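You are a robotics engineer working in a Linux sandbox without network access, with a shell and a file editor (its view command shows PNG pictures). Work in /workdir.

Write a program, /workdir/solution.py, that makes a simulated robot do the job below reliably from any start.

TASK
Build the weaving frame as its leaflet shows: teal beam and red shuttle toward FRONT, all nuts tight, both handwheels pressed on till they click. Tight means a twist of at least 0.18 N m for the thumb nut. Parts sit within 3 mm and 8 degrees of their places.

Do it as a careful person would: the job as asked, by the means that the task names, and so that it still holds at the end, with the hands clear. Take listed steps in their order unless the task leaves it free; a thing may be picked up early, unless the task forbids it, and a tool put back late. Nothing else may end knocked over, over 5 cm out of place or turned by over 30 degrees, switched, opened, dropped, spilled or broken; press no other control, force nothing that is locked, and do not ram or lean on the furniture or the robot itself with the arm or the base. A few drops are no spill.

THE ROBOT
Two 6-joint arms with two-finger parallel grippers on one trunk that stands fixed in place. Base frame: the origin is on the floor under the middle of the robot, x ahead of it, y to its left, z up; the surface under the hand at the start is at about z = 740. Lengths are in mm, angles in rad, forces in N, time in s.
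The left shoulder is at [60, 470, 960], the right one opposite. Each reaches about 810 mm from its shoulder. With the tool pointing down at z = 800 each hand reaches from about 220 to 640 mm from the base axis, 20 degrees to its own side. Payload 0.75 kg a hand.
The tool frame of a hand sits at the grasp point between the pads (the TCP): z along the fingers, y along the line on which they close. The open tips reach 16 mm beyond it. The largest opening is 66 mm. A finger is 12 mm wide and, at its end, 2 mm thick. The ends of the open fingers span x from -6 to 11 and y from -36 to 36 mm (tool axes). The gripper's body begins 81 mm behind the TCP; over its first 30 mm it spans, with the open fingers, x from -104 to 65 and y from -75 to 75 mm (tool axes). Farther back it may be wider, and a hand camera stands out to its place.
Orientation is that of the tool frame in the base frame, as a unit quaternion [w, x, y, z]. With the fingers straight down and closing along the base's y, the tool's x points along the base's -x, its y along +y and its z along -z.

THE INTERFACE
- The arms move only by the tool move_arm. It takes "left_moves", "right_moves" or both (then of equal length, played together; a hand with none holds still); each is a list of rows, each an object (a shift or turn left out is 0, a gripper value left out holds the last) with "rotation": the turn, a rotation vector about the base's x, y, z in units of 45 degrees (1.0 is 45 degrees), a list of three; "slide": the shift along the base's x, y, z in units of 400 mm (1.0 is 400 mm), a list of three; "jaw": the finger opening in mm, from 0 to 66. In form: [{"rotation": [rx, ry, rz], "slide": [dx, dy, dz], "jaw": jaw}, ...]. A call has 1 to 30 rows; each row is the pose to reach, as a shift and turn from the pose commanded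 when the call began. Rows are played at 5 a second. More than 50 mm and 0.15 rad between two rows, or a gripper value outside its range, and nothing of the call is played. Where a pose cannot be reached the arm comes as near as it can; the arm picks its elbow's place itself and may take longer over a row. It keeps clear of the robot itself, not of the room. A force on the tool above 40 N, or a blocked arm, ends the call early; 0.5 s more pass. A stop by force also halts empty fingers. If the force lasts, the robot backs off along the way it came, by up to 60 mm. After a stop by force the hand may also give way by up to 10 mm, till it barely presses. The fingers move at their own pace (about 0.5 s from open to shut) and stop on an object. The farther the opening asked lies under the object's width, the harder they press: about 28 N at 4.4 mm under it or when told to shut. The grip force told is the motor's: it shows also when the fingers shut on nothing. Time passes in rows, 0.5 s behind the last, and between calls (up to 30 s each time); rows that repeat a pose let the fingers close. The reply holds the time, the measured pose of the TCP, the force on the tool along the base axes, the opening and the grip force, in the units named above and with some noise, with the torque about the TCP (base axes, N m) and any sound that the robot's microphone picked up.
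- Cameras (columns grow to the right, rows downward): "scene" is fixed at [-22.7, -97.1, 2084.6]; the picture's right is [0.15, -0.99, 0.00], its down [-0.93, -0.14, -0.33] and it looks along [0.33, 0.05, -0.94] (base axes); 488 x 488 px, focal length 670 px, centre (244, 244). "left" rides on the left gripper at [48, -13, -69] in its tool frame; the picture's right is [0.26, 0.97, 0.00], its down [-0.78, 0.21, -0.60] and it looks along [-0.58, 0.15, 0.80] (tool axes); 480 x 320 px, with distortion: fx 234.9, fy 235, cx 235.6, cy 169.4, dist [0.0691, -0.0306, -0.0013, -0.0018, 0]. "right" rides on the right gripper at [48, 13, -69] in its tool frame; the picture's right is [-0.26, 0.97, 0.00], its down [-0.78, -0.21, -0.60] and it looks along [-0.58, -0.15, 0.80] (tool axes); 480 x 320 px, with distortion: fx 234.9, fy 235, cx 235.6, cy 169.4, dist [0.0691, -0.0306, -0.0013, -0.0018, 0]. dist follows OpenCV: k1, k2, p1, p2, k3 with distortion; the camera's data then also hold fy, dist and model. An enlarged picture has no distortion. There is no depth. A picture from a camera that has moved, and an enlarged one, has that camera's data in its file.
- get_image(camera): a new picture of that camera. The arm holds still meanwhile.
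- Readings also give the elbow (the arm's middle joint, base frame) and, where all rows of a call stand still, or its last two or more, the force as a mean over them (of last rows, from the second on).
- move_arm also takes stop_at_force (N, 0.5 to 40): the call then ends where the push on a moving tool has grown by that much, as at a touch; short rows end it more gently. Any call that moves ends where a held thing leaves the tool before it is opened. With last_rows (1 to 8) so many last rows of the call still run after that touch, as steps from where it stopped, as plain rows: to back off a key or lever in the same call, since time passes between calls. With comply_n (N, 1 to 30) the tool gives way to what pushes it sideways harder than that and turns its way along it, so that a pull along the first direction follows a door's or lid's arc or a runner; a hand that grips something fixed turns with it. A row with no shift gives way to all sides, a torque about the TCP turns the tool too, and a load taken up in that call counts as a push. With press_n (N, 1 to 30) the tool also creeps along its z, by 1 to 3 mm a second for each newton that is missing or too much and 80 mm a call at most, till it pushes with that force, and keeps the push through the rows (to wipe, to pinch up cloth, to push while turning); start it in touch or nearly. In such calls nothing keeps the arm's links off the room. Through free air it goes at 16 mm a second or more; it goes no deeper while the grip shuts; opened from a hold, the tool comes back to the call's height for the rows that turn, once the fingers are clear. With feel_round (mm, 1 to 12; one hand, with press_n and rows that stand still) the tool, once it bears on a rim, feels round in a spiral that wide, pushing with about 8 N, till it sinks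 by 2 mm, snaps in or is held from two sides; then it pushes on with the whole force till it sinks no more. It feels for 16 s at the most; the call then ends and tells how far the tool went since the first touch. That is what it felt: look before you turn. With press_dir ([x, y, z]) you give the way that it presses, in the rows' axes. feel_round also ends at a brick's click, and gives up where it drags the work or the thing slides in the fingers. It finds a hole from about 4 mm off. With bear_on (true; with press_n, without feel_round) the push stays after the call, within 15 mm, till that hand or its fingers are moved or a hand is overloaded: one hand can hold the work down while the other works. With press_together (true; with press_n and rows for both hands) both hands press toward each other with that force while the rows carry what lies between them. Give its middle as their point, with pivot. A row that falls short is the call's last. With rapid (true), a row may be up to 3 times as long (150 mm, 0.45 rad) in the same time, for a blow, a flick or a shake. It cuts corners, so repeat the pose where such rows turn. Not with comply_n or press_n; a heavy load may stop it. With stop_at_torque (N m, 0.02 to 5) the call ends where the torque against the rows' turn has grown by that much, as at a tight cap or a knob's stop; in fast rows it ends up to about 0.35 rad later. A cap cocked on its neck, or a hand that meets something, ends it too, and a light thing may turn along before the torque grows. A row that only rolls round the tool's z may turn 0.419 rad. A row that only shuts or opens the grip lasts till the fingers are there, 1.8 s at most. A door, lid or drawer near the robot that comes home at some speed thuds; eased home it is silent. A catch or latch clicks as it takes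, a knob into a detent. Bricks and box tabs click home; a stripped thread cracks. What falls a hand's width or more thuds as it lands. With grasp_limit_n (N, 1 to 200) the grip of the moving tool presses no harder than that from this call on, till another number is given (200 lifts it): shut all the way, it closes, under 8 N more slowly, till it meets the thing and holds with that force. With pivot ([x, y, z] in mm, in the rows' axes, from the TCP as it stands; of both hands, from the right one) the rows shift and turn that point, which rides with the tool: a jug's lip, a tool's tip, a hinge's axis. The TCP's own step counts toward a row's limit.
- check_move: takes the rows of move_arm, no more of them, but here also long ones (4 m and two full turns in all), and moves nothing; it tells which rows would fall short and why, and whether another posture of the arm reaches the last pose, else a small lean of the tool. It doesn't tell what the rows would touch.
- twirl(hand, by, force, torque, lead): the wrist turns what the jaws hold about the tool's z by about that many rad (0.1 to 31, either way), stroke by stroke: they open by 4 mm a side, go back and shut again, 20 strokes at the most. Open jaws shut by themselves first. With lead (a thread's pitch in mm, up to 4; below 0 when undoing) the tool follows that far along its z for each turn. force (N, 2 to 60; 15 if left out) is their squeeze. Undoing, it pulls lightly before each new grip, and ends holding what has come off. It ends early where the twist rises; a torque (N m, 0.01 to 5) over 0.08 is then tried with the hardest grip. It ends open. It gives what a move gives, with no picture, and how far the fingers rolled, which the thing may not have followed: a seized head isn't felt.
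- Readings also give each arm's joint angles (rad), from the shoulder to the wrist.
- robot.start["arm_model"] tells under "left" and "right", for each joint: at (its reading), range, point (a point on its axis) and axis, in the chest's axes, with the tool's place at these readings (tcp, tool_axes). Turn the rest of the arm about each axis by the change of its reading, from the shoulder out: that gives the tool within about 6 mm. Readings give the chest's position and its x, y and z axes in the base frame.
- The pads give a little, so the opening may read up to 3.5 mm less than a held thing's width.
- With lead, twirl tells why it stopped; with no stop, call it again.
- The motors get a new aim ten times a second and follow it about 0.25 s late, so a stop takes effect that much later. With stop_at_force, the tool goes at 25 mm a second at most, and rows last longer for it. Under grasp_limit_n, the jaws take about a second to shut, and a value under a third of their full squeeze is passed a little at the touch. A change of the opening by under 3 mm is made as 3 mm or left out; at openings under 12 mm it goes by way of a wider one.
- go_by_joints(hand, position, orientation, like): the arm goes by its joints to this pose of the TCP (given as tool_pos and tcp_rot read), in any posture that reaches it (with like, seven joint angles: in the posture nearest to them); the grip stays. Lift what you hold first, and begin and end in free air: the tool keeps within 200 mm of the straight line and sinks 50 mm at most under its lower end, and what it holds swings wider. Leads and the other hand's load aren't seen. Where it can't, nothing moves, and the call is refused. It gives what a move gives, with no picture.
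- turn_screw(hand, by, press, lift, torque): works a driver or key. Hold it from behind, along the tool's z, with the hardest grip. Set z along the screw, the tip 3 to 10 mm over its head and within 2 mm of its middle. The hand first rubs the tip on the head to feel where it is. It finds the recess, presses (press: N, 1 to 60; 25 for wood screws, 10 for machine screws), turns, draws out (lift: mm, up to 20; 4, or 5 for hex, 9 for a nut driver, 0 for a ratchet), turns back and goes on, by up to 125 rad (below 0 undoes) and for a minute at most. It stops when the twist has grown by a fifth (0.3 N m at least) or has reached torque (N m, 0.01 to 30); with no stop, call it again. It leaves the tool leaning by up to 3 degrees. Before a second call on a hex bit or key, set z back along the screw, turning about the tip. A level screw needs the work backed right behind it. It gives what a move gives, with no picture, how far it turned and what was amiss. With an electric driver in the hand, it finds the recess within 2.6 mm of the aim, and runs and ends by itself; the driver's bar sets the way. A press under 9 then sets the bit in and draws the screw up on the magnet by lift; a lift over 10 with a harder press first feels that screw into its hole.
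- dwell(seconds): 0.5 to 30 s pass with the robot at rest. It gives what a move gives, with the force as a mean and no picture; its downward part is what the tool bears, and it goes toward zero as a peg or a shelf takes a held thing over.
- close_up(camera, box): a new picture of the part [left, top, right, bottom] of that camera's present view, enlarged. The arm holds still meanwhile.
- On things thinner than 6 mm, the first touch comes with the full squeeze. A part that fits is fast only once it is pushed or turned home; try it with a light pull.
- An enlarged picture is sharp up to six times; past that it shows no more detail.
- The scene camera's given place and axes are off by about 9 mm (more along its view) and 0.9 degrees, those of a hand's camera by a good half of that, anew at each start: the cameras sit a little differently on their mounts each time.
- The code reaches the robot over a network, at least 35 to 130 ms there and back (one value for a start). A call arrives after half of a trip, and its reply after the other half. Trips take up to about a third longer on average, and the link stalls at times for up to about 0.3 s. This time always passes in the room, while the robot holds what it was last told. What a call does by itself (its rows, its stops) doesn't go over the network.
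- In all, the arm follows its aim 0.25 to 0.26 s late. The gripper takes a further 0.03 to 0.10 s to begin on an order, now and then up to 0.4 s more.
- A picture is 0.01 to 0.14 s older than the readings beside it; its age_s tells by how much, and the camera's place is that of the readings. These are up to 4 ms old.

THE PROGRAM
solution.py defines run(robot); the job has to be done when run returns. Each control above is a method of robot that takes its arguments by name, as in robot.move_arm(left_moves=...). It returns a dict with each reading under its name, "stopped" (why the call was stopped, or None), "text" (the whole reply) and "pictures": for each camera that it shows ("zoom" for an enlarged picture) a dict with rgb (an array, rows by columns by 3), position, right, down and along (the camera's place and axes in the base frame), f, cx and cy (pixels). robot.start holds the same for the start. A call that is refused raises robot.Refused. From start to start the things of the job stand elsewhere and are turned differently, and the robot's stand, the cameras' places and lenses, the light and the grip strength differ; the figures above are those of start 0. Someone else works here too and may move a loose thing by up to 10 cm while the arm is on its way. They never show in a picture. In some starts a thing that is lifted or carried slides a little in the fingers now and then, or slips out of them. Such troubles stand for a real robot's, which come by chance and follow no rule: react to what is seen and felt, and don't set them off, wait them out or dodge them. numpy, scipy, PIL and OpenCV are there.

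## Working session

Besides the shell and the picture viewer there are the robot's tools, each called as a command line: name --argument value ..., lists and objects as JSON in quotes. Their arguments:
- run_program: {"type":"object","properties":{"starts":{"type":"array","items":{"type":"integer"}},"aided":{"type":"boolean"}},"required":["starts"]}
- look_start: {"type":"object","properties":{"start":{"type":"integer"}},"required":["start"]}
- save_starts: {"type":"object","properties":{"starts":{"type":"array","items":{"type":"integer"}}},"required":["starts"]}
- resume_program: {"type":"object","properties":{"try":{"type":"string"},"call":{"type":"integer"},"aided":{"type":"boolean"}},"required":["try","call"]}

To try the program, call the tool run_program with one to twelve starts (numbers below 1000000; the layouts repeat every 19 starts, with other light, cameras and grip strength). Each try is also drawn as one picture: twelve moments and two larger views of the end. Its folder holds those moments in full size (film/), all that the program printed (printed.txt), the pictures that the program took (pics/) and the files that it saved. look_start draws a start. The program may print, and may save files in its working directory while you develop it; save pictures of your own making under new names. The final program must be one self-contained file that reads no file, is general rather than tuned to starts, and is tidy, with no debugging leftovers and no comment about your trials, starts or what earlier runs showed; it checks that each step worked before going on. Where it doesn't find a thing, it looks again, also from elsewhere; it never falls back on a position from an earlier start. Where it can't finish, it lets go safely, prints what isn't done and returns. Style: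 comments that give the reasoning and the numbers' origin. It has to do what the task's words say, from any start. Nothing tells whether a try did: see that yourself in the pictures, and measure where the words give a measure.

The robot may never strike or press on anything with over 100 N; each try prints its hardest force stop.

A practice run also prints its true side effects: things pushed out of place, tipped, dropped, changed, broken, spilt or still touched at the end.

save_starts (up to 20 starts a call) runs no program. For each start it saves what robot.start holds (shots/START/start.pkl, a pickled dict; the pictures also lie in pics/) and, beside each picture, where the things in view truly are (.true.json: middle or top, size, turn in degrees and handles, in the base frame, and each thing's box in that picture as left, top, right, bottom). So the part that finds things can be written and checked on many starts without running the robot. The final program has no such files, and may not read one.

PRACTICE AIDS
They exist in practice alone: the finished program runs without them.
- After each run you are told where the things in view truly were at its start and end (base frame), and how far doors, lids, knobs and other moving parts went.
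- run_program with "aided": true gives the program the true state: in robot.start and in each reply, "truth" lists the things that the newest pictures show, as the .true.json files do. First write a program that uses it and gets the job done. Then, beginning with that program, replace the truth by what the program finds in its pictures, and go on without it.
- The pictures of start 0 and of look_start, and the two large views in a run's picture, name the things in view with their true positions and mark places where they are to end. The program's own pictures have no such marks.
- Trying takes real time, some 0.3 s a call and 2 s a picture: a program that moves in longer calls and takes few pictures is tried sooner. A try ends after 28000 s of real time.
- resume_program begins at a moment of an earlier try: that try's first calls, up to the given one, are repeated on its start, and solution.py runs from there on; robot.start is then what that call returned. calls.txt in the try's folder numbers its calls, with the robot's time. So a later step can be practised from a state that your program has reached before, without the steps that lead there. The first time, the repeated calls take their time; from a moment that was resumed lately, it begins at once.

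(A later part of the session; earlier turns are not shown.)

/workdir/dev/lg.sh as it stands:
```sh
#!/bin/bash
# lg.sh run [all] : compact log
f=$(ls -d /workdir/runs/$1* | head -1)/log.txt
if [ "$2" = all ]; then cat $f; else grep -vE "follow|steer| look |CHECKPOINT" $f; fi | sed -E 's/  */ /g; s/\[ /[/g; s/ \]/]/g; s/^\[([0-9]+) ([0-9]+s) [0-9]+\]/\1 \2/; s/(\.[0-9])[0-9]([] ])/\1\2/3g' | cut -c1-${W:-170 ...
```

```bash
cd /workdir/dev; W=170 ./lg.sh 061_start87 | tail -90
```

```text
860 1263s measure shed stick 1 tries 12 0.26 [-0.59 0.1 0. 10.8 37.0 -13.8]
860 1263s TROUBLE the shed stick is not where it was 
864 1270s frame 0.78 [0.19 -0.2 1.0 -3.8 1.8 3.4]
864 1270s measure base 5 tries 0 0.78 [0.14 0.6 0.2 0.3 0.8 -0.7]
872 1292s lagging [-5.73 0.42 -2.6 -2.7 0.8 -5.5] [0.6 -0.6 2.1 -0. 1.5 0.6]
877 1306s lagging [5.19 0.04 -0.7 4.3 -4.1 4.0] [0.7 0.9 0.6 0.0 1.3 0.8]
881 1316s lagging [-2.78 3.68 4.4 2.6 0.3 -2.1] [0.7 0.6 1.1 -0.0 1.3 0.0]
904 1378s lagging [-2.71 2.64 5.4 6.4 -1.8 8.8] [0.6 0.8 0.8 -0.0 1.4 0.7]
907 1386s lagging [2.28 -3.03 -6.2 -2.8 0.9 -7.3] [0.7 -0.6 2.1 0. 1.5 0.7]
913 1399s found shed stick 0.53 [-3.2 -416.8 6.5] [-0. -0.01 1.] 90
913 1399s TROUBLE no way to bring the shed stick to its place 
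917 1411s frame 0.86 [-0.19 0.1 0.8 11.2 -1.2 0.2]
917 1411s measure base 5 tries 0 0.87 [-0.11 -0.8 0.1 0.2 0.7 -2.1]
931 1442s found shed stick 0.54 [31.6 -15. 63.9] [-0.01 0.0 1.] -18
931 1442s PLAN [(-3, -29, -14)] [] -0.22
935 1457s measure base 5 tries 0 0.84 [0.52 0.6 0.1 0.1 0.5 -0.3]
935 1457s odd 0.0
940 1462s reached [0.69 -0.05 1.8]
941 1463s drag 0 [-5.27 -9.43 26.0] [1.4 -1.6 4.3] -0.0 19.4
942 1464s drag 0 [-3.24 -8.68 1.4] [-2.5 5.4 0.8] -0.4 19.4
943 1465s drag 0 [-3.3 -8.57 -9.36] [-5.0 11.1 3.3] -0.4 19.4
944 1466s drag 0 [-4.71 -7.64 -18.7] [-6.5 14.2 5.7] -0.3 19.6
945 1467s drag 1 [-6.53 -9.18 7.8] [-4.3 12.6 2.0] 0.0 19.4
946 1468s drag 1 [-4.28 -4.27 -2.3] [-3.4 12.7 1.9] 0.0 19.4
947 1469s drag 2 [-6.57 -11.05 19.0] [-2.4 11.9 2.0] 0.1 19.4
948 1470s drag 3 [2.24 2.69 6.8] [-1.5 10.4 2.7] 0.0 19.4
949 1471s drag 3 [2.65 2.57 5.2] [-1.9 8.4 0.0] 0.1 19.4
950 1472s drag 3 [2.65 2.57 5.2] [-1.7 9.2 -0.4] 0.1 19.4
951 1473s drag 3 [2.68 2.66 4.9] [-2.1 6.2 1.7] 0.2 19.4
952 1474s drag 3 [2.68 2.66 4.9] [-0.5 5.2 1.0] 0.1 19.4
953 1475s drag 3 [2.57 2.67 4.8] [-0.8 3.5 1.1] 0.2 19.4
954 1476s drag 3 [2.56 2.69 3.7] [-2.3 6.5 2.4] 0.1 19.4
955 1477s drag 3 [2.54 2.64 3.5] [-2.9 4.7 1.4] 0.2 19.4
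956 1478s drag 3 [1.57 2.83 5.7] [-2.2 1.5 0.4] 0.1 19.4
958 1480s dragged [-1.8 -2.74 -4.54]
961 1483s measure base 5 tries 0 0.8 [1.6 1.76 -0.02 0.2 0.1 18.6]
963 1485s frame 0.88 [-0.72 0.1 -0.4 8.3 7.7 -1.9]
963 1485s measure base 5 tries 0 0.88 [0.62 -0.4 0.0 0.3 1.1 -0.5]
963 1485s measured [-0.3 -1.32 11.64]
963 1485s TROUBLE no way to bring the shed stick to its place 
969 1530s frame 0.93 [-0.66 0.2 0.1 -2.4 7.5 3.8]
969 1530s measure base 5 tries 0 0.88 [0.37 0.0 -0.0 0.3 1.6 -0.9]
978 1558s lagging [-1.76 0.8 5.67 6.2 0.9 3.0] [0.7 0.6 1.0 -0.0 1.3 1.6]
988 1580s lagging [0.63 -1.59 4.7 -2.9 -9.6 6.1] [0.6 0.7 1.0 0.3 1.0 0.5]
1004 1620s found shed stick 0.72 [-215. -58.1 -5.8] [1. -0. -0.03] 0
1004 1620s TROUBLE no way to bring the shed stick to its place 
1009 1634s frame 0.93 [-0.29 -0.0 0.2 -2.6 6.7 0.2]
1009 1634s measure base 5 tries 0 0.91 [0.35 0.0 -0.0 0.3 1.7 -0.7]
1011 1638s measure wheel 1 tries 6 0.0 [0. -0. -0. 0. 0. 0.]
1013 1643s measure wheel 1 tries 6 0.64 [-0.2 -0.01 -0.4 -4.2 0.0 6.2]
1013 1643s measure nut 1 tries 0 0.76 [0.05 0.1 0.0 23.7 -1.1 0.1]
1020 1656s found shed stick 0.88 [-201.3 179. 6.7] [0.09 -0. 1.] 180
1020 1656s MOVE shed stick right 5.72 to [30. 0.] lean [0. 0.26 -0.9]
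1023 1664s measure shed stick 1 tries 8 0.6 [4.44 -0.26 -0.0 0.3 -45.6 3.3]
1023 1664s odd 0.0
1027 1668s reached [-0.3 0.34 0.62]
1028 1669s gripped 0.0 6
1028 1669s TROUBLE the fingers shut to 0.0 mm on the shed stick 
1033 1677s lagging [-0.79 -2.56 -5.2 -16.3 10.3 -2.] [0.7 0.8 0.5 -0. 1.6 -0.4]
1035 1678s frame 0.9 [-0.39 -0.13 0.4 -1.5 6.6 1.1]
1035 1678s measure base 5 tries 0 0.91 [0.4 0.07 -0.1 0.3 1.6 -0.5]
1038 1686s measure nut 1 tries 0 0.84 [0.16 0.0 -0.0 2.8 -8.5 -0.0]
1038 1686s measure nut 1 tries 0 0.77 [-0.05 0.1 -0.0 6.5 -6.5 -0.0]
1038 1686s measure nut 1 tries 0 0.83 [-0.01 0.0 -0.1 0.6 -8.4 -0.0]
1051 1718s lagging [0.83 2.59 -6.1 4.1 1.9 -0.4] [0.7 -0.6 2.1 0. 1.5 0.7]
1053 1724s lagging [-4.84 0.12 2.1 3.8 5.5 -3.0] [0.2 0.8 0.8 -0.0 1.4 1.1]
1059 1738s lagging [0.56 -3.3 4.06 5.1 -4.7 1.2] [0.4 0.9 0.7 0.0 1.3 1.3]
1078 1782s found shed stick 0.86 [-201.4 -364.4 6.7] [0.06 -0. 1.] 0
1078 1782s MOVE shed stick right 4.04 to [30. 0.] lean [0. 0.26 -0.9]
1080 1786s measure shed stick 1 tries 0 0.78 [0.51 0. -0.0 0.2 65.6 3.9]
1080 1786s odd 0.0
1085 1791s reached [0.16 0.61 -0.2]
1086 1792s gripped 0.0 6
1086 1792s TROUBLE the fingers shut to 0.0 mm on the shed stick 
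1091 1801s lagging [4.31 0.78 2.5 2.3 -11.7 2.6] [0.7 0.7 0.8 -0. 1.3 2.9]
1093 1802s frame 0.86 [-0.42 -0.2 -0.1 -0.2 7.1 -0.2]
1093 1802s measure base 5 tries 0 0.81 [0.36 -0.0 -0.0 0.3 1.3 -0.7]
1106 1836s lagging [-0.83 5.07 -1.4 1.8 4.3 -6.6] [0.6 0.9 0.5 -0.0 1.4 -0.1]
1122 1873s found shed stick 0.57 [-215.1 -382. -9.8] [1. -0.01 -0.0] -3
1122 1873s TROUBLE no way to bring the shed stick to its place 
1126 1884s frame 0.9 [-0.35 0.2 0.34 -3.5 6.9 1.2]
1126 1884s measure base 5 tries 0 0.91 [0.34 0.0 -0.0 0.3 1.7 -0.7]
1138 1912s found shed stick 0.5 [16.8 -39.9 67.1] [0. 0.06 1.] -6
1138 1912s MOVE shed stick right 6.65 to [30. 0.] lean [0. -0.26 -0.9]
1140 1917s measure shed stick 1 tries 12 0.33 [0.91 -0.8 0.0 -11.0 -106.1 -71.5]
1140 1917s TROUBLE the shed stick is not where it was 
1144 1922s frame 0.93 [-0.34 -0.0 0.3 -2.3 6.4 1.1]
1144 1922s measure base 5 tries 0 0.92 [0.34 0.0 -0.0 0.2 1.6 -0.5]
1170 1995s lagging [-2.99 3.81 -2.9 -4.1 5.4 4.9] [0.7 -0.6 2.1 -0.0 1.5 0.7]
1193 2055s TROUBLE not to be found: shed stick 
```

```bash
cd /workdir/dev; W=200 ./lg.sh 061_start87 | awk '$1<=862' | tail -75; ls ../runs/061_start87 ../runs/061_start87/film
```

```text
670 900s measure base 5 tries 0 0.82 [-0.02 0.4 0.0 -0.4 -0.6 -4.7]
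670 900s measure shed stick 1 tries 0 0.77 [-0.32 -0.3 0.2 -9.3 0.6 3.4]
670 900s peck 1 height 15.26 False [0.83 1.6 -15.2 16.6 -12.6 3.8]
677 906s lowered 7.58 of 7.5 owed 1.69 [-0.5 0.1 -7.5 20.1 -10.7 2.7] [-3.9 -3.1 1.0]
679 906s measure base 5 tries 0 0.85 [0.07 -0.5 0.0 -0.0 -0.1 4.2]
679 906s measure base 5 tries 0 0.92 [-0.08 0.5 -0.0 -0.1 0.0 -2.7]
679 906s measure shed stick 1 tries 0 0.78 [-0.37 -0.2 0.1 -1.1 -0.9 3.4]
679 906s peck 2 height 7.52 False [-0.35 1.0 -7.5 19.7 -11.4 4.7]
689 914s lowered 2.86 of 0.0 owed 9.77 [-0.2 -0.8 -2.8 20.8 -8.4 0.5] [-1.4 -1.1 8.9]
690 916s slid [0.71 3.94 -0.] [0.2 0.8 -0.1] [-5.3 -5.8 7.0]
696 922s lowered 2.75 of 0 owed 5.61 [-0.8 -0.8 -2.7 -4.4 4.1 2.5] [1.5 0.1 7.0]
697 926s slid [-1.43 -7.87 0.0] [-1.8 -10.9 0.7] [3.8 3.0 1.6]
702 930s lowered 2.97 of 0 owed 6.19 [-0.7 -1.7 -2.9 -6.6 4.3 1.8] [-0.7 -0.7 9.1]
703 935s slid [2.14 11.81 -0.0] [2.1 7.9 -0.4] [-7.2 -8.1 8.1]
707 939s lowered 2.57 of 0 owed 4.78 [-0.3 -0.7 -2.5 -3.2 2.5 0.2] [-1.9 -1.9 7.3]
708 945s slid [-2.68 -14.76 0.0] [-3.7 -18.2 -0.4] [4.4 4.3 0.2]
718 953s lowered 0.82 of 0 owed 11.79 [-0.8 -1.2 -0.8 -2.9 3.1 -1.1] [-0.1 -0.7 4.1]
721 956s measure base 5 tries 0 0.84 [0.01 -0.7 -0.0 -0.0 -0.1 3.9]
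721 956s SEATED? shed stick [[0.69, 0.67, 0.68, 0.65, 0.68, 0.66]]
725 968s measure base 5 tries 0 0.79 [0.14 -0.0 -0.1 0. 0.1 -2.0]
725 968s SEATED? shed stick [[0.69, 0.67, 0.68, 0.65, 0.67, 0.66], [0.15, 0.21, 0.19, 0.16, 0.17, 0.13]]
727 971s frame 0.82 [-0.24 0.2 -0.0 1.1 0.1 -0.5]
727 971s measure base 5 tries 0 0.84 [-0.17 -0.0 -0.0 -0.1 -0.6 -0.2]
729 981s lagging [1. 1.48 -4.98 2.1 -8.2 5.2] [0.6 -0.6 2.1 0. 1.5 0.7]
732 986s measure base 5 tries 0 0.83 [0.13 0.6 0.0 0.0 -0.8 1.6]
732 986s SEATED? shed stick [[0.69, 0.69, 0.67, 0.66, 0.68, 0.65], [0.15, 0.2, 0.19, 0.16, 0.16, 0.13], [0.22, 0.17, 0.26, 0.18, 0.23, 0.2]]
735 994s measure base 5 tries 0 0.74 [-0.07 -0.8 0.1 -0.0 -0.5 1.2]
735 994s SEATED? shed stick [[0.68, 0.68, 0.7, 0.64, 0.67, 0.65], [0.15, 0.21, 0.19, 0.14, 0.17, 0.13], [0.23, 0.17, 0.22, 0.18, 0.23, 0.2], [0.18, 0.22, 0.26, 0.21, 0.19, 0.2]]
735 994s TROUBLE the shed stick does not sit in its place 
739 1000s frame 0.82 [0.22 -0.1 0.1 -5.1 -1.6 -1.7]
739 1000s measure base 5 tries 0 0.84 [-0.26 0.2 0.0 -0.1 -0.5 0.3]
741 1002s measure shed stick 1 tries 6 0.61 [0.91 -0.1 0.0 -13.2 -81.0 22.3]
741 1002s PLAN [(6, -6, -17), (15, 22, -17), (3, -35, -6)] [] -4.37
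745 1019s measure base 5 tries 0 0.88 [0.2 0.83 -0.0 0.0 -0.3 0.3]
745 1019s odd 0.0
749 1024s reached [-0.05 -0.72 -0.1]
750 1024s drag 0 [4.34 8.15 -37.7] [1.2 -0.7 5.7] 0.0 19.4
751 1026s drag 0 [3.94 7.24 -9.2] [1.9 -6.6 1.1] 0.3 19.4
752 1026s drag 0 [3.87 5.88 8.1] [3.6 -9.1 1.1] 0.4 19.4
753 1027s drag 0 [3.44 4.21 16.3] [2.3 -11.1 0.2] 0.1 19.4
754 1028s drag 1 [7.83 10.71 -20.4] [3.2 -10.7 0.1] 0.0 19.4
755 1029s drag 2 [9.63 9.31 -37.7] [1.6 -8.0 1.6] -0.0 19.4
756 1030s drag 2 [6.9 6.31 -3.01] [-2.6 -8.6 3.0] 0.2 19.4
757 1031s drag 3 [-1.76 -3.09 6.2] [0.8 -9.3 1.4] -0.1 19.4
758 1032s drag 3 [-1.68 -3.09 6.3] [-0.9 -5.9 -0.2] -0.3 19.4
759 1033s drag 3 [-1.71 -3.85 2.1] [-2.4 -2.2 -1.3] -0.5 19.4
760 1034s drag 3 [-1.79 -3.95 -2.6] [-3.8 1. 0.3] -0.5 19.4
761 1035s drag 3 [-1.84 -3.66 -7.7] [-6.0 3.3 1.6] -0.5 19.6
762 1036s drag 3 [-1.67 -3.44 -10.4] [-6.6 3.8 3.6] -0.2 19.6
763 1037s drag 3 [-1.44 -2.38 -12.1] [-6.2 4. 1.1] -0.2 19.4
764 1038s dragged [1.83 3.06 8.9]
767 1041s measure base 5 tries 0 0.95 [-3.42 -0.7 0.2 0.0 0.7 -37.7]
769 1043s frame 0.84 [0.1 -0.2 0.56 -4.2 1.8 0.6]
769 1043s measure base 5 tries 0 0.84 [-0.07 -0.1 0.2 0.1 0.8 -1.3]
769 1043s measured [-1.56 1.98 -29.5]
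769 1043s MOVE shed stick right 5.53 to [30. 0.] lean [0. 0.26 -0.9]
773 1056s measure shed stick 1 tries 11 0.54 [-3.25 1.0 0.0 -6.9 -28.2 -17.5]
773 1056s odd 0.0
778 1061s reached [-1.09 -0.34 -1.5]
779 1062s gripped 0.0 6
779 1062s TROUBLE the fingers shut to 0.0 mm on the shed stick 
785 1068s frame 0.87 [-0.31 -0.3 0.1 5.1 0.5 0.7]
785 1068s measure base 5 tries 0 0.85 [0.01 -0.1 0.1 0.5 0.8 -1.2]
815 1156s lagging [-2.76 -0.37 4.5 6.5 -3.7 1.0] [0.2 0.9 0.6 0.0 1.5 0.2]
837 1217s lagging [-1.91 -5.16 -1.6 -2.7 -7.8 -2.1] [0.7 -0.6 2.1 0.0 1.5 0.7]
840 1222s TROUBLE not to be found: shed stick 
845 1232s frame 0.88 [0.01 0.5 0.3 -2.2 2.0 -0.7]
845 1232s measure base 5 tries 0 0.87 [0.04 -0.0 0.2 0.1 0.8 0.2]
846 1236s lagging [2.45 -3.34 -3.5 -4.1 -3.7 3.3] [0.4 0.0 2.1 0. 1.0 0.5]
849 1241s lagging [-0.16 4.67 2.5 3.7 4.0 -3.1] [0.9 0.5 1.3 -0.0 1.2 0.2]
856 1257s lagging [-3.77 2.6 2.47 2.1 5.7 8.7] [0.7 1.0 0.4 -0.0 1.4 0.7]
858 1258s found shed stick 0.56 [25.7 -26.3 67.] [0.02 0.0 1.] -15
858 1258s MOVE shed stick right 5.56 to [30. 0.] lean [0. -0.26 -0.9]
860 1263s measure shed stick 1 tries 12 0.26 [-0.59 0.1 0. 10.8 37.0 -13.8]
860 1263s TROUBLE the shed stick is not where it was 
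../runs/061_start87:
calls.txt
film
film.png
log.txt
pics
printed.txt
solution.py
state
views

../runs/061_start87/film:
00_0s.png
01_43s.png
02_127s.png
03_201s.png
04_315s.png
05_488s.png
06_680s.png
07_884s.png
08_1093s.png
09_1354s.png
10_1683s.png
11_2060s.png
```

```bash
cd /workdir/dev; W=200 ./lg.sh 061_start87 | awk '$1<=672' | tail -50; cat vv.py | head -40
```

```text
601 792s lagging [-1.72 -1.22 -4.6 -7.0 9.7 -0.7] [0.7 0.8 1.0 0.1 1.4 0.7]
605 796s reached [0.28 -0.21 -0.0]
606 797s drag 0 [-9.67 -0.51 -27.1] [-2. -2.4 2.5] -0.0 19.4
607 798s drag 0 [-7.74 -0.38 -7.6] [9.0 7.7 3.3] 0.4 19.4
608 799s drag 0 [-5.45 0.46 11.7] [11.8 8.4 2.4] 0.2 19.4
609 800s drag 1 [-11.53 1.19 -17.2] [12.5 8.0 0.7] 0.1 19.4
610 801s drag 2 [-12.61 2.16 -34.5] [12.6 5.9 0.6] 0.0 19.4
611 802s drag 3 [-14.17 2.71 -30.0] [12.8 6.6 1.6] 0.1 19.4
612 803s drag 4 [-0.04 2.82 1.9] [10.7 3.4 1.2] -0.0 19.4
613 804s dragged [0.19 -2.98 -1.9]
616 807s measure base 5 tries 0 0.76 [4.07 -3.1 -0.0 0.1 -0.1 -23.5]
618 810s frame 0.89 [0.06 0.9 0.8 2.0 0.7 -5.1]
618 810s measure base 5 tries 0 0.84 [0.12 0.4 0.1 -0.0 0.1 -4.5]
618 810s measured [4.43 -4.83 -35.0]
618 810s MOVE shed stick right 4.51 to [30. 0.] lean [0. 0.26 -0.9]
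620 813s measure shed stick 1 tries 0 0.85 [0.04 0.7 -0.0 5.5 5.3 0.8]
620 813s odd 0.0
624 817s reached [-0.1 -0.83 0.23]
625 818s gripped 4.8 6
626 820s >> 'stopped in row 5 (right hand): the held thing left the tool; the commanded pose is now the measured one' stopped in row 5 (right hand): the held thing left the tool; the commanded pose is
627 820s measure shed stick 1 tries 5 0.65 [1.41 0.1 -1.0 1.4 -0.6 -2.5]
627 820s INJECT 0
629 831s lagging [2.72 2.05 4.5 -0.4 5.1 5.0] [0.6 0.8 0.9 0.1 1.1 -0.7]
630 833s watch 148 [4.96]
633 838s measure base 5 tries 0 0.85 [-0.27 -1.2 0.0 0.0 0.5 2.8]
633 838s measure base 5 tries 0 0.82 [0.04 1. -0.0 -0.5 -0.9 0.7]
633 838s measure shed stick 1 tries 12 0.09 [-0.05 -0.2 0.0 -0.1 -0.0 0.1]
633 838s TROUBLE the shed stick does not show in the hand 
638 849s frame 0.79 [-4.9 -3.05 0.7 -0.6 -3.4 -20.6]
638 849s measure base 5 tries 0 0.8 [-0.24 0.59 -0.0 -0.1 -0.2 0.4]
639 851s lagging [-2.69 -4.86 -9.7 -27.8 16.7 9.5] [0.7 0.8 0.9 0.0 1.2 -2.0]
644 861s found shed stick 0.91 [-26.5 -247. 24.6] [-0. -0.01 1.] -1
644 861s MOVE shed stick right 4.85 to [30. 0.] lean [0. -0.26 -0.9]
646 866s measure shed stick 1 tries 0 0.85 [-1.67 0.1 -0.1 3.9 -19.6 24.2]
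646 866s odd 0.0
650 870s reached [-0.23 -0.04 -0.2]
651 871s gripped 4.8 6
653 873s measure shed stick 1 tries 0 0.85 [0.2 1.47 2.1 78.9 -0.3 2.2]
653 873s INJECT 2.2
655 884s watch 117 [5.7]
658 890s measure base 5 tries 0 0.8 [0.19 -0.59 0.0 -0.2 -0.4 0.1]
658 890s measure base 5 tries 0 0.82 [0.01 0.1 0.1 -0.6 -2.0 -5.3]
658 890s measure shed stick 1 tries 4 0.67 [-0.35 -0.1 0.6 -0. -1.8 5.1]
658 890s peck 0 height 36.17 True [4.19 4.8 -36.1 2.7 -5.2 -6.7]
659 892s lagging [-4.75 -4.07 -0.9 -10.7 17.1 5.0] [0.6 0.8 0.9 0.2 1.0 -0.7]
668 900s lowered 15.32 of 15.5 owed 0.04 [0.7 0.3 -15.3 15.8 -10.8 2.7] [-4.9 -3.5 0.2]
670 900s measure base 5 tries 0 0.88 [0.01 -0.1 -0.0 -0.0 -0.2 5.6]
670 900s measure base 5 tries 0 0.82 [-0.02 0.4 0.0 -0.4 -0.6 -4.7]
670 900s measure shed stick 1 tries 0 0.77 [-0.32 -0.3 0.2 -9.3 0.6 3.4]
670 900s peck 1 height 15.26 False [0.83 1.6 -15.2 16.6 -12.6 3.8]
# usage: vv.py prefix start:n start:n ... [s=] [raw] [odd]
from core import *
pre=sys.argv[1]; items=[a.split(':') for a in sys.argv[2:] if ':' in a]
sc=([float(a[2:]) for a in sys.argv if a.startswith('s=')]+[1])[0]; ims=[]
for s,n in items:
    v=load_view(f'/workdir/runs/{pre}_start{s}/views/{int(n):03d}.pkl'); g=min(2,110/np.median(v.rgb)) if np.median(v.rgb)<110 else 1
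    im=cv2.resize(np.clip(v.rgb*g,0,255).astype(np.uint8),None,fx=sc,fy=sc,interpolation=cv2.INTER_CUBIC) if 'raw' in sys.argv or 'odd' in sys.argv else overlay(v,v.things,sc=sc,gain=g,only=list(KINDS))
    if 'odd' in sys.argv:
        taken = cv2.dilate(np.uint8(covered(v, v.stage(v.things))), np.ones((15, 15))) > 0
        odd = covered(v, [(Thing("mat's top", MAT_TOP), pose())]) & ~taken & ~v.blue
        m=cv2.resize(cv2.erode(np.uint8(odd), np.ones((7, 7))),None,fx=sc,fy=sc,interpolation=0)
        cv2.drawContours(im,cv2.findContours(m,0,1)[0],-1,(255,0,0),1)
    ims.append(im)
sheet(ims,'/workdir/pics/a.png',cols=max(1,int(1500/(480*sc))),labels=[':'.join(i) for i in items])
```

```bash
cd /workdir/dev; ls ../runs/061_start87/views | tr '\n' ' ' | tail -c 900; echo; grep -n "get_image" ../runs/061_start87/calls.txt | awk -F: '{print $2 $3}' | awk '$1>=650 && $1<=745' | cut -c1-90; cat slat.py
```

```text
pkl 129.pkl 130.pkl 131.pkl 132.pkl 133.pkl 134.pkl 135.pkl 136.pkl 137.pkl 138.pkl 139.pkl 140.pkl 141.pkl 142.pkl 143.pkl 144.pkl 145.pkl 146.pkl 147.pkl 148.pkl 149.pkl 150.pkl 151.pkl 152.pkl 153.pkl 154.pkl 155.pkl 156.pkl 157.pkl 158.pkl 159.pkl 160.pkl 161.pkl 162.pkl 163.pkl 164.pkl 165.pkl 166.pkl 167.pkl 168.pkl 169.pkl 170.pkl 171.pkl 172.pkl 173.pkl 174.pkl 175.pkl 176.pkl 177.pkl 178.pkl 179.pkl 180.pkl 181.pkl 182.pkl 183.pkl 184.pkl 185.pkl 186.pkl 187.pkl 188.pkl 189.pkl 190.pkl 191.pkl 192.pkl 193.pkl 194.pkl 195.pkl 196.pkl 197.pkl 198.pkl 199.pkl 200.pkl 201.pkl 202.pkl 203.pkl 204.pkl 205.pkl 206.pkl 207.pkl 208.pkl 209.pkl 210.pkl 211.pkl 212.pkl 213.pkl 214.pkl 215.pkl 216.pkl 217.pkl 218.pkl 219.pkl 220.pkl 221.pkl 222.pkl 223.pkl 224.pkl 225.pkl 226.pkl 227.pkl 228.pkl 229.pkl 230.pkl 231.pkl 232.pkl 233.pkl 234.pkl 235.pkl 236.pkl 237.pkl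 238.pkl 239.pkl 240.pkl 
import sys,re,glob
names=sys.argv[2].split(',') if len(sys.argv)>2 else ['heddle','shuttle','shed stick']
for f in sorted(glob.glob(f'/workdir/runs/{sys.argv[1]}*/log.txt')):
    cur=None; out=[]
    for l in open(f):
        l=re.sub(r' +',' ',l)
        m=re.search(r'MOVE (.*?) (left|right) ',l)
        if m:
            cur=m.group(1) if m.group(1) in names else None
            if cur: out.append(f'\n   {cur[:4]} {m.group(2)[0]}:')
        if not cur: continue
        if ' watch ' in l: out.append('W'+re.search(r'\[ ?([\d.]*) ?\]$',l.strip()).group(1)[:3])
        m=re.search(r'peck \d+ height (\S+) (\w+)',l)
        if m: out.append(f'p{float(m.group(1)):.0f}'+'T'*(m.group(2)=='True'))
        m=re.search(r'lowered (\S+) of (\S+)',l)
        if m and float(m.group(1))>float(m.group(2))+1.5: out.append(f's{float(m.group(1)):.0f}')
        if 'rubbed' in l: out.append('r')
        if 'SEATED?' in l: out.append('?')
        if 'TROUBLE' in l: out.append('!'+l.split('TROUBLE')[1].strip()[-14:])
    print(f.split('/')[-2],''.join(o if o[0]=='\n' else ' '+o for o in out)[:900])
```

```bash
cd /workdir/dev; cat devlog.py; grep -n "view" ../runs/061_start87/log.txt | awk '$0 ~ /7[0-4][0-9] |6[5-9][0-9] /' | head -30; head -5 ../runs/061_start87/calls.txt
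```

```text
import pickle as _pk, time as _tm, os as _os
np.set_printoptions(suppress=True,linewidth=200)
_LOGF=open('log.txt','w'); _T0=_tm.time(); _LOG=dict(n=0,calls=0,clock=0.,last=None)
def log(*a,view=None):
    if view is not None:
        _LOG['n']+=1; view.number=_LOG['n']; a=(f'#{view.number}',)+a
        _os.makedirs('views',exist_ok=True)
        b=_LOG.get('bench')
        _pk.dump(dict(rgb=cv2.imencode('.png',np.clip(np.rint(view.rgb/view.tint),0,255).astype(np.uint8))[1],tint=view.tint,f=view.f,centre=view.centre,T=view.T,
          things=[(t.name,t.T) for t in b.things if t.holder is None] if b else [],
          riders=[(t.name,T,2*t.shape.solids[1].corners[0,1] if t.name=='fingers' else None) for t,T in view.riders]),open(f'views/{view.number:03d}.pkl','wb'))
    print(f'[{_LOG["calls"]} {_LOG["clock"]:.0f}s {_tm.time()-_T0:.0f}]',*[round(float(x),2) if isinstance(x,(float,np.floating)) else np.round(x,2) if isinstance(x,np.ndarray) else x for x in a],flush=True,file=_LOGF)
class _Counted:
    def __init__(s,r): s.r=r; s.start=r.start; s.Refused=r.Refused
    def __getattr__(s,k):
        def f(**kw):
            if _tm.time()-_T0>_LOG.get('limit',7000): log('OUT OF TIME'); raise RuntimeError('dev time limit')
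            rep=getattr(s.r,k)(**kw); _LOG['calls']+=1; _LOG['clock']=rep.get('clock',_LOG['clock']); _LOG['last']=rep
            odd=[l for l in rep['text'].splitlines() if l.strip() and 'joints allow' not in l and 'stops so far' not in l and not l.startswith(('left_','right_','chest','clock'))]
            if k not in('close_up','check_move') and (rep.get('stopped') or odd): log('   >>',repr(rep.get('stopped')),' | '.join(odd)[:400])
            return rep
        return f
def checkpoint(b):
    _os.makedirs('state',exist_ok=True)
    d=dict(calls=_LOG['calls'],parts=[{k:(v.name if k=='holder' and v else b.seats.index(v) if k=='seat' and v else v) for k,v in p.__dict__.items() if k!='shape'} for p in b.parts],
      arms=[dict(model=a.model.__dict__,aim=a.aim,bias=a.bias,tint=a.tint,q=a.q) for a in b.arms],
      done=[s.done for s in b.seats],tried=[s.tried for s in b.seats],
      extra={k:v for k,v in b.__dict__.items() if isinstance(v,(np.ndarray,int,float))})
    _pk.dump(d,open(f'state/{_LOG["calls"]}.pkl','wb')); log('CHECKPOINT',_LOG['calls'])
def restore(cls,robot,path):
    d=_pk.load(open(path,'rb')); g=globals(); b=cls(robot)
    for a,s in zip(b.arms,d['arms']):
        a.model.__dict__.update(s['model']); a.read(robot.start); a.aim,a.bias,a.tint,a.q=s['aim'],s['bias'],s['tint'],s['q']
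    for p,s in zip(b.parts,d['parts']):
        p.__dict__.update(s)
        if p.T is not None: p.T=pose(p.T[:3,3],Rotation.from_matrix(p.T[:3,:3]).as_matrix())
        if p.holder: p.holder=[a for a in b.arms if a.name==p.holder][0]; p.holder.load=p
        if p.seat is not None: p.seat=b.seats[p.seat]; p.seat.part=p
    for s,f in zip(b.seats,d.get('done',[s.part is not None for s in b.seats])): s.done=f
    for s,f in zip(b.seats,d.get('tried',[])): s.tried=f
    g['_T0']=_tm.time()
    b.surveyed=True; b.__dict__.update(d['extra']); _LOG['calls']=d['calls']; _LOG['bench']=b
    return b
1 2.4 s move_arm
2 2.4 s get_image
3 4.9 s move_arm
4 6.1 s move_arm
5 6.1 s close_up
```

```bash
cd /workdir; cat src/h_arm.py
```

```text
# ======================================================================================
# Moving an arm. Paths are lists of joint readings, one for each row of move_arm.
# ======================================================================================

# Limits with room for slack and zero errors; they also keep elbow and wrist from going
# straight, where the controller loses its way.
SAFE_LOW = np.array([-1.5, -1.5, 0.45, -2.0, 0.35, -2.98])
SAFE_HIGH = np.array([2.2, 1.19, 2.9, 2.0, 2.1, 2.98])
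# The controller keeps the hand 29 mm off the edge (x, z) of the arms' plate, by check_move.
PLATE_EDGE, PLATE_MARGIN = np.array([152.0, 831.0]), 31.0
HAND_CORNERS = np.r_[BODY.corners, list(itertools.product((-2, 8), both(35), [FINGER_TIP]))]
# N m for each rad that a joint's aim leads, from the forces read with the hand held fast.
STIFFNESS = np.array([83.0, 240.0, 245.0, 50.0, 100.0, 30.0])
RUB = 4.0  # N; the frame slides at 9
WIDEST = 66.0
WHOLE_PICTURE = [0, 0, 480, 320]
# In some postures an arm is a millimetre or two off its calibration.
POSTURE_DOUBT = np.diag([0.8 ** 2] * 3 + [0.002 ** 2] * 3)


def slack(q):
    """A joint sags under the arm's weight and sticks till its aim is well ahead. The lead
    (aim less reading) at the middle of that band and the band's half width, as measured
    by reversing each joint in many postures."""
    return (np.array([0, -12 - 13 * q[1], -9.5, 8 * q[3], 0, 0]) / 1000,
            np.array([4.3, 9.5 + 6.5 * q[1], 8.5, 3, 2.4, 6]) / 1000)


class Trouble(Exception):
    """A step did not come out as it should. A thing or a place may be named that is in doubt."""

    def __init__(self, message, suspect=None, place=None):
        super().__init__(message)
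        self.suspect, self.place = suspect, place


class Arm:
    def __init__(self, robot, name):
        self.robot, self.name = robot, name
        self.side = 1 if name == "left" else -1
        self.model = Calibration(self.side, pose())  # in the robot's frame, till the mat is found
        self.other = self.load = self.tint = None
        self.heard = []
        self.bias = pose()  # what the last picture added to the calibration, for moves near by
        self.read(robot.start)
        self.aim = self.q + slack(self.q)[0]  # the robot does not tell it, so it is reckoned

    def read(self, reply):
        # The robot lists a dummy third joint. Its angles come in steps of 1.5 mrad; the
        # tool's place comes in steps of 0.1 mm, and refines them.
        q = np.delete(np.array(reply[self.name + "_joint angles"], float), 2)
        rotation = Rotation.from_quat(np.roll(reply[self.name + "_tcp_rot"], -1)).as_matrix()
        T = links(self.side, q)[3]
        slopes = gap(T, links(self.side, q + 1e-5 * np.eye(6))[3]) / 1e-5
        weighted = slopes / np.repeat([0.05, 0.0006], 3) ** 2
        self.q = q + np.linalg.solve(weighted @ slopes.T + np.eye(6) / 0.0005 ** 2,
                                     weighted @ gap(T, pose(reply[self.name + "_tool_pos"], rotation)))
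        self.opening = reply[self.name + "_width"]
        self.force, self.torque = (self.model.stand()[:3, :3] @ reply[self.name + key]
                                   for key in ("_ft_force", "_wrist_torque"))

    def sense(self):
        """After a stop, the robot has moved its aim. The force and the torque that it reads
        come from the motors, and so tell how far each aim leads."""
        self.aim = self.q + slack(self.q)[0] - self.leads(np.zeros(3), self.force, self.torque)

    def slopes(self, point):
        """How a point of the tool frame shifts, and the tool turns, with each joint."""
        tools = self.bias @ self.model.tool(np.r_[[self.q], self.q + 1e-5 * np.eye(6)]) @ pose(point)
        return gap(tools[0], tools[1:]).T / 1e-5

    def leads(self, point, force, torque=np.zeros(3)):
        """The joints are springs: how far their aims have to lead, so that a point of the tool
        frame pushes with that force, and in no other direction."""
        slopes = self.slopes(point)
        return (force @ slopes[:3] / 1000 + torque @ slopes[3:]) / STIFFNESS

    @property
    def tool(self):
        return self.bias @ self.model.tool(self.q)

    @property
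    def shoulder(self):
        return carry(self.model.stand(), SHOULDER * (1, self.side, 1))

    def spare(self, q):
        """How far these readings stay inside the arm's limits, in rad. Toward the plate that
        carries the arms, 150 mm count as one."""
        _, elbow, wrist, tool = links(self.side, q)
        forearm = carry(self.model.stand(), np.linspace(elbow[..., :3, 3], wrist[..., :3, 3], 6))
        fouls = ((forearm[..., 0] > CUPBOARD[0] - 20) & (forearm[..., 1] < CUPBOARD[1] + 20)).any(0)
        hand = HAND_CORNERS @ tool[..., [0, 2], :3].swapaxes(-1, -2) + tool[..., None, [0, 2], 3]
        off_plate = np.linalg.norm((hand - PLATE_EDGE).clip(0), axis=-1).min(-1) - PLATE_MARGIN
        return np.minimum(np.minimum(q - SAFE_LOW, SAFE_HIGH - q).min(-1), off_plate / 150) - 9 * fouls

    def reaches(self, poses):
        return self.spare(self.model.joints(poses))

    def outline(self):
        """Points on the hand and its load, in the tool frame."""
        parts = [BODY_SKIN, finger_points(self.opening)]
        if self.load is not None:
            parts.append(carry(self.load.T, SKINS[self.load.name]))
        return np.concatenate(parts)

    def off_other(self, poses, points):
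        """How near these points of the tool frame come to the other hand, at each pose."""
        T = inverse(self.other.tool) @ poses
        moved = points[::3] @ T[:, :3, :3].swapaxes(1, 2) + T[:, None, :3, 3]
        beyond = [np.maximum(solid.corners.min(0) - moved, moved - solid.corners.max(0)).clip(0)
                  for solid in BODY.solids + fingers_shape(self.other.opening).solids]
        return np.linalg.norm(beyond, axis=-1).min((0, 2))

    def off_other_arm(self, q):
        """How near the middle lines of the two forearms and wrists come, at these readings."""
        def spine(arm, q):
            _, elbow, wrist, tool = (T[..., :3, 3] for T in links(arm.side, q))
            return np.r_[np.linspace(elbow, wrist, 5), np.linspace(wrist, tool, 5)[1:3]]

        return np.linalg.norm(spine(self, q)[:, :, None] - spine(self.other, self.other.q), axis=3).min((0, 2))

    def riders(self, tool):
        riders = [(Thing("fingers", fingers_shape(self.opening)), tool)]
        return riders + ([] if self.load is None else [(self.load, tool @ self.load.T)])

    def rows(self, aims, jaw=None):
        steps = gap(links(self.side, self.aim)[3], links(self.side, np.array(aims))[3])
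        self.aim = aims[-1]
        grip = {} if jaw is None else {"jaw": float(np.clip(jaw, 0, WIDEST))}
        return [{"slide": list(step[:3] / 400), "rotation": list(step[3:] / (np.pi / 4)), **grip}
                for step in steps]

    def listen(self, reply):
        for line in reply["text"].splitlines():
            if line.startswith("heard"):
                self.heard += re.findall("snap|click|pop", line)
        return reply

    def note(self, reply):
        """Takes in a reply's readings for both arms."""
        for arm in (self, self.other):
            arm.read(reply)
        return self.listen(reply)

    def play(self, aims, jaw=None, others=(), **options):
        """Runs through these aims, in as many calls as it takes, unless a call is stopped.
        The other arm's aims, if there are any, are played together with them."""
        arms = {self: aims, self.other: others} if len(others) else {self: aims}
        for first in range(0, len(aims), 30):
            before = {arm: arm.aim for arm in arms}
            rows = {arm.name + "_moves": arm.rows(some[first:first + 30], jaw) for arm, some in arms.items()}
            try:
                reply = self.note(self.robot.move_arm(**rows, **options))
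            except self.robot.Refused as refusal:
                for arm in arms:
                    arm.aim = before[arm]
                raise Trouble(f"a move was refused: {refusal}") from None
            if reply["stopped"] or "out of reach" in reply["text"]:
                for arm in arms:
                    arm.sense()
            if reply["stopped"]:
                break
        return reply

    def aims(self, path, edge=None):
        """Aims for a path: each joint is led to the edge of its band, the way it is going.
        Also returns the edges at the end."""
        middle, half = slack(self.q)
        edge = (self.aim - self.q - middle) / half if edge is None else edge
        edge, last, aims = np.clip(edge, -1, 1), self.q, []
        for q in path:
            edge, last = np.clip(edge + (q - last) / 0.003, -1, 1), q
            middle, half = slack(q)
            aims.append(q + middle + edge * half)
        return aims, edge

    def follow(self, path, jaw=None):
        """Runs a path through free air."""
        (aims, edge), start = self.aims(path), self.q
        # An arm that has been pushed away may stand more than a row's length off its aim.
        aims[:1] = np.linspace(self.aim, aims[0], 2 + int(np.abs(aims[0] - self.aim).max() / 0.07))[1:]
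        reply = self.play(aims, jaw)
        # Near full stretch, the controller falls behind its rows.
        if not reply["stopped"] and size_of(gap(*links(self.side, np.array([self.q, path[-1]]))[3]))[0] > 5:
            log('   lagging', gap(self.tool, self.bias @ self.model.tool(path[-1])) * [1, 1, 1, 1e3, 1e3, 1e3], self.q)  #DEV
            reply = self.play([self.aim] * 5)
        if not reply["stopped"] and np.linalg.norm(self.force * (1, 1, 2)) < 16:
            # A joint that has come along freely is at its band's edge; that corrects the reckoning.
            middle, half = slack(self.q)
            self.aim = np.where(np.abs(self.q - start) > 0.006, self.q + middle + edge * half, self.aim)
        log('   follow', self.name, len(path), gap(self.tool, self.bias @ self.model.tool(path[-1])) * [1, 1, 1, 1e3, 1e3, 1e3], self.force)  #DEV
        return reply

    def paced(self, knots, pace):
        """A path through joint knots, eased at both ends. pace: mm a row at the most; a turn
        of 0.1 rad counts as 36 mm, which keeps rows within 50 mm and 0.15 rad."""
        knots = np.array([self.q] + list(knots))
        fine = np.concatenate([np.linspace(a, b, 2 + int(np.abs(b - a).max() / 0.03))[1:]
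                               for a, b in zip(knots, knots[1:])])
        fine = np.r_[[self.q], fine]
        tools = links(self.side, fine)[3]
        steps = gap(tools[:-1], tools[1:])
        lengths = np.maximum(np.linalg.norm(steps[:, :3], axis=1),
                             360 * np.linalg.norm(steps[:, 3:], axis=1)) + 1e-9
        way = np.r_[0, np.cumsum(lengths)]
        count = int(np.ceil(way[-1] / pace)) + 2 * (way[-1] > 12)
        speeds = np.minimum(np.minimum(np.arange(count) + 1, count - np.arange(count)) / 2.5, 1)
        marks = np.cumsum(speeds) / speeds.sum() * way[-1]
        return np.stack([np.interp(marks, way, column) for column in fine.T], 1)

    def straight(self, *poses):
        """Joint knots along straight lines through these tool poses."""
        knots = []
        for start, end in zip((self.tool,) + poses, poses):
            step = gap(start, end)
            shares = np.linspace(0, 1, 2 + int(max(size_of(step)) / 8))[1:]
            knots += [nudge(start, step * share) for share in shares]
        return self.model.joints(inverse(self.bias) @ np.array(knots))

    def line(self, *poses, pace=20.0):
        return self.follow(self.paced(self.straight(*poses), pace))

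    def jog(self, change, rows=1):
        """Adds to the aim of each joint."""
        return self.play(np.linspace(self.aim, self.aim + change, rows + 1)[1:])

    @property
    def rolled(self):
        """The hand's turn about its own axis, clockwise as seen from behind."""
        return -self.side * self.q[5]

    def roll(self, by):
        return self.jog(-self.side * by * np.eye(6)[5], int(abs(by) / 0.4) + 1)

    def ease(self):
        """Takes the aim back to where the arm is, so that it stops pushing."""
        change = self.q + slack(self.q)[0] - self.aim
        return self.jog(change, 3 + int(np.abs(change).max() / 0.04))

    def home_in(self, T, within=2.5, tries=4):
        """Corrects the pose till the readings put the tool that near. Returns the miss."""
        for _ in range(tries):
            far, turned = size_of(gap(self.tool, T))
            if far < within and turned < within / 2:
                break
            self.line(T)
        return size_of(gap(self.tool, T))[0]

    def fine(self, point, steps):
        """Joint changes that shift a point of the tool frame, and turn the tool about the
        upright, by steps of (x, y, z, turn). Waist and elbow stick within 3 to 4 mm, so they
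        are left alone: the shoulder sets the height, and the light wrist does the rest."""
        free = np.eye(6)[[1, 3, 4, 5]]
        return steps @ np.linalg.inv(self.slopes(point)[[0, 1, 2, 5]] @ free.T).T @ free

    def steer(self, T, point, rise=False):
        """One fine step that brings a point of the tool frame, and the tool's turn about the
        upright, to where they are at pose T."""
        miss = gap(self.tool @ pose(point), T @ pose(point))[[0, 1, 2, 5]]
        log('   steer', gap(self.tool @ pose(point), T @ pose(point)) * [1, 1, 1, 1e3, 1e3, 1e3], 1e3 * (self.aim - self.q), self.force)  #DEV
        miss[2] = miss[2] if rise else min(miss[2], 0)
        change = self.fine(point, miss * (0.7, 0.7, 0.8, 0.7))  # the wrist creeps on a little
        # To reverse, the shoulder's aim has to cross its whole band first.
        middle, half = slack(self.q)
        lead, way = (self.aim - self.q - middle)[1], -np.sign(miss[2])
        if lead * way < 0 and abs(miss[2]) > 0.1:
            change[1] += 0.8 * way * half[1] - lead
        return self.jog(change)

    def rub(self, start, point, way, steps, onward):
        """Pushes the load lightly that way, while a point of the tool frame goes through steps of
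        (x, y, z, turn) from where it is at these readings. onward: where each step is heading."""
        middle, half = slack(start)
        edges = np.clip(self.fine(point, np.c_[onward + 0.6 * way, 0 * steps[:, 0]]) / 0.0006, -1, 1)
        # The soft arm would only bend, were it not led on against the load's friction.
        forces = RUB * (way + 0.25 * onward / np.linalg.norm(onward, axis=1, keepdims=True).clip(1))
        self.play(start + self.fine(point, steps) + middle + edges * half + self.leads(point, forces))

    def feel_in(self, point, way, wag=0.0, calls=3):
        """The load stands on the rim of its hole or slot. Rubs a point of the tool frame round in
        a spiral, its turns 0.7 mm apart, till it sinks that way. With wag, it also turns to and
        fro by so many rad for each mm. Returns whether it sank."""
        start, spot = self.q, carry(self.tool, point)
        across = unit(np.cross(way, (1, 1, 1)))
        across = np.array([across, np.cross(way, across)])
        for turns in np.linspace(0, 6, 73)[1:].reshape(3, -1, 1)[:calls]:
            angles, radii = 2 * np.pi * turns, 0.7 * turns
            steps = np.c_[radii * np.c_[np.cos(angles), np.sin(angles)] @ across,
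                          wag * radii * np.sin(0.63 * angles)]
            self.rub(start, point, way, steps, radii * np.c_[-np.sin(angles), np.cos(angles)] @ across)
            sunk = (carry(self.tool, point) - spot) @ way > 2.5
            log('  rubbed', radii[-1], carry(self.tool, point) - spot, steps[-1], self.force)  #DEV
            if sunk:
                break
        self.ease()
        return sunk

    def slide(self, point, by):
        """Rubs the load so far along whatever it stands on, at half a millimetre a row."""
        spot = carry(self.tool, point)  #DEV
        shares = np.linspace(0, 1, 1 + int(2 * np.linalg.norm(by)))[1:, None]
        self.rub(self.q, point, -EZ, shares * np.r_[by, 0], by + 0 * shares)
        log('  slid', by, carry(self.tool, point) - spot, self.force)  #DEV
        self.ease()

    def grip(self, opening):
        return self.play([self.aim], jaw=opening)

    def shoot(self, box=WHOLE_PICTURE):
        """An enlarged picture has no distortion, so even the whole view is taken as one."""
        return self.listen(self.robot.close_up(camera=self.name, box=list(box)))["pictures"]["zoom"]

    def look(self, picture=None):
        """A view from where the hand is, placed by the mat's grid where it shows. Every
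        such view also improves the arm's calibration."""
        picture = self.shoot() if picture is None else picture
        # The camera's given pose is finer than the joint readings, which are rounded.
        self.q = joints_for(self.side, camera_pose(picture) @ inverse(nominal_mount(self.side)))
        view = View(picture, self.model.camera(self.q), self.tint)
        self.tint, expected = view.tint, view.T
        spread = self.model.camera_doubt(self.q)
        unsure = np.trace(spread[:3, :3]) > 2.0 ** 2  # then it may be half a cell off
        doubt = trace_grid(view, 25 * spread) if np.trace(spread[3:, 3:]) < 0.012 ** 2 else None
        if doubt is None and unsure:
            view.T = guess_from_grid(view)
            doubt = trace_grid(view, np.diag([10.0 ** 2] * 3 + [0.05 ** 2] * 3))
        if doubt is not None and unsure:
            count_cells(view, expected, spread + doubt)
        miss = gap(expected, view.T)
        view.placed = doubt is not None and miss @ np.linalg.solve(spread + doubt, miss) < 120
        if view.placed:
            self.model.learn(self.q, view.T, doubt)
            expected = self.model.camera(self.q)
            share = POSTURE_DOUBT @ np.linalg.inv(POSTURE_DOUBT + doubt)
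            self.bias = nudge(expected, share @ gap(expected, view.T)) @ inverse(expected)
        view.T = self.bias @ self.model.camera(self.q)
        view.riders = self.riders(self.tool) + self.other.riders(self.other.tool)
        view.riders.append((Thing("body", BODY), self.other.tool))
        log('look', self.name, view.placed, np.round(miss * [1, 1, 1, 1e3, 1e3, 1e3], 1), doubt is not None and round(float(miss @ np.linalg.solve(spread + doubt, miss))), np.trace(spread[:3, :3]) ** .5, view=view)  #DEV
        return view
```

```bash
cd /workdir/dev; grep -n "#[0-9]* look" ../runs/061_start87/log.txt | awk '{print $1,$4,$6}' | tr -d '[' | awk -F: '{print $2}' | awk '$1>=650 && $1<=745' | tr '\n' ';'; cat zz.py | head -20
```

```text
653 #92 right;657 #93 left;658 #94 right;669 #95 left;670 #96 right;678 #97 left;679 #98 right;721 #99 left;725 #100 right;727 #101 right;732 #102 left;735 #103 right;739 #104 right;741 #105 right;745 #106 left;# zz.py prefix start:n ... name=cap [r=50] [z=5] : zoomed crops round the held (or named) thing, raw and overlaid
from core import *
pre=sys.argv[1]; items=[a.split(':') for a in sys.argv[2:] if ':' in a]
opt=dict(a.split('=') for a in sys.argv if '=' in a); r=int(opt.get('r',45)); z=int(opt.get('z',4)); ims=[]; labels=[]
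for s,n in items:
    v=load_view(f'/workdir/runs/{pre}_start{s}/views/{int(n):03d}.pkl'); g=min(2,110/np.median(v.rgb)) if np.median(v.rgb)<110 else 1
    c=[(t,T) for t,T in v.riders if t.name==opt['name']] or sorted([(t,t.T) for t in v.things if t.name==opt['name'] and v.depth(t.middle)>0],key=lambda p:np.linalg.norm(v.project(p[0].middle)-(240,85)))
    u,w=np.clip(np.rint(v.project(carry(c[0][1],c[0][0].shape.middle))).astype(int),r,(480-r,320-r))
    raw=cv2.resize(np.clip(v.rgb*g,0,255).astype(np.uint8),None,fx=z,fy=z,interpolation=cv2.INTER_CUBIC)
    for im in (raw,overlay(v,v.things,sc=z,gain=g))[:1 if 'raw' in sys.argv else 2]: ims.append(im[(w-r)*z:(w+r)*z,(u-r)*z:(u+r)*z]); labels.append(f'{s}:{n}')
sheet(ims,'/workdir/pics/a.png',cols=max(1,int(1500/(2*r*z))),labels=labels)
```

```bash
cd /workdir/dev; python vv.py 061 87:97 87:98 87:99 87:100 87:102 87:103 s=1.5 raw
```

```text
(no output)
```

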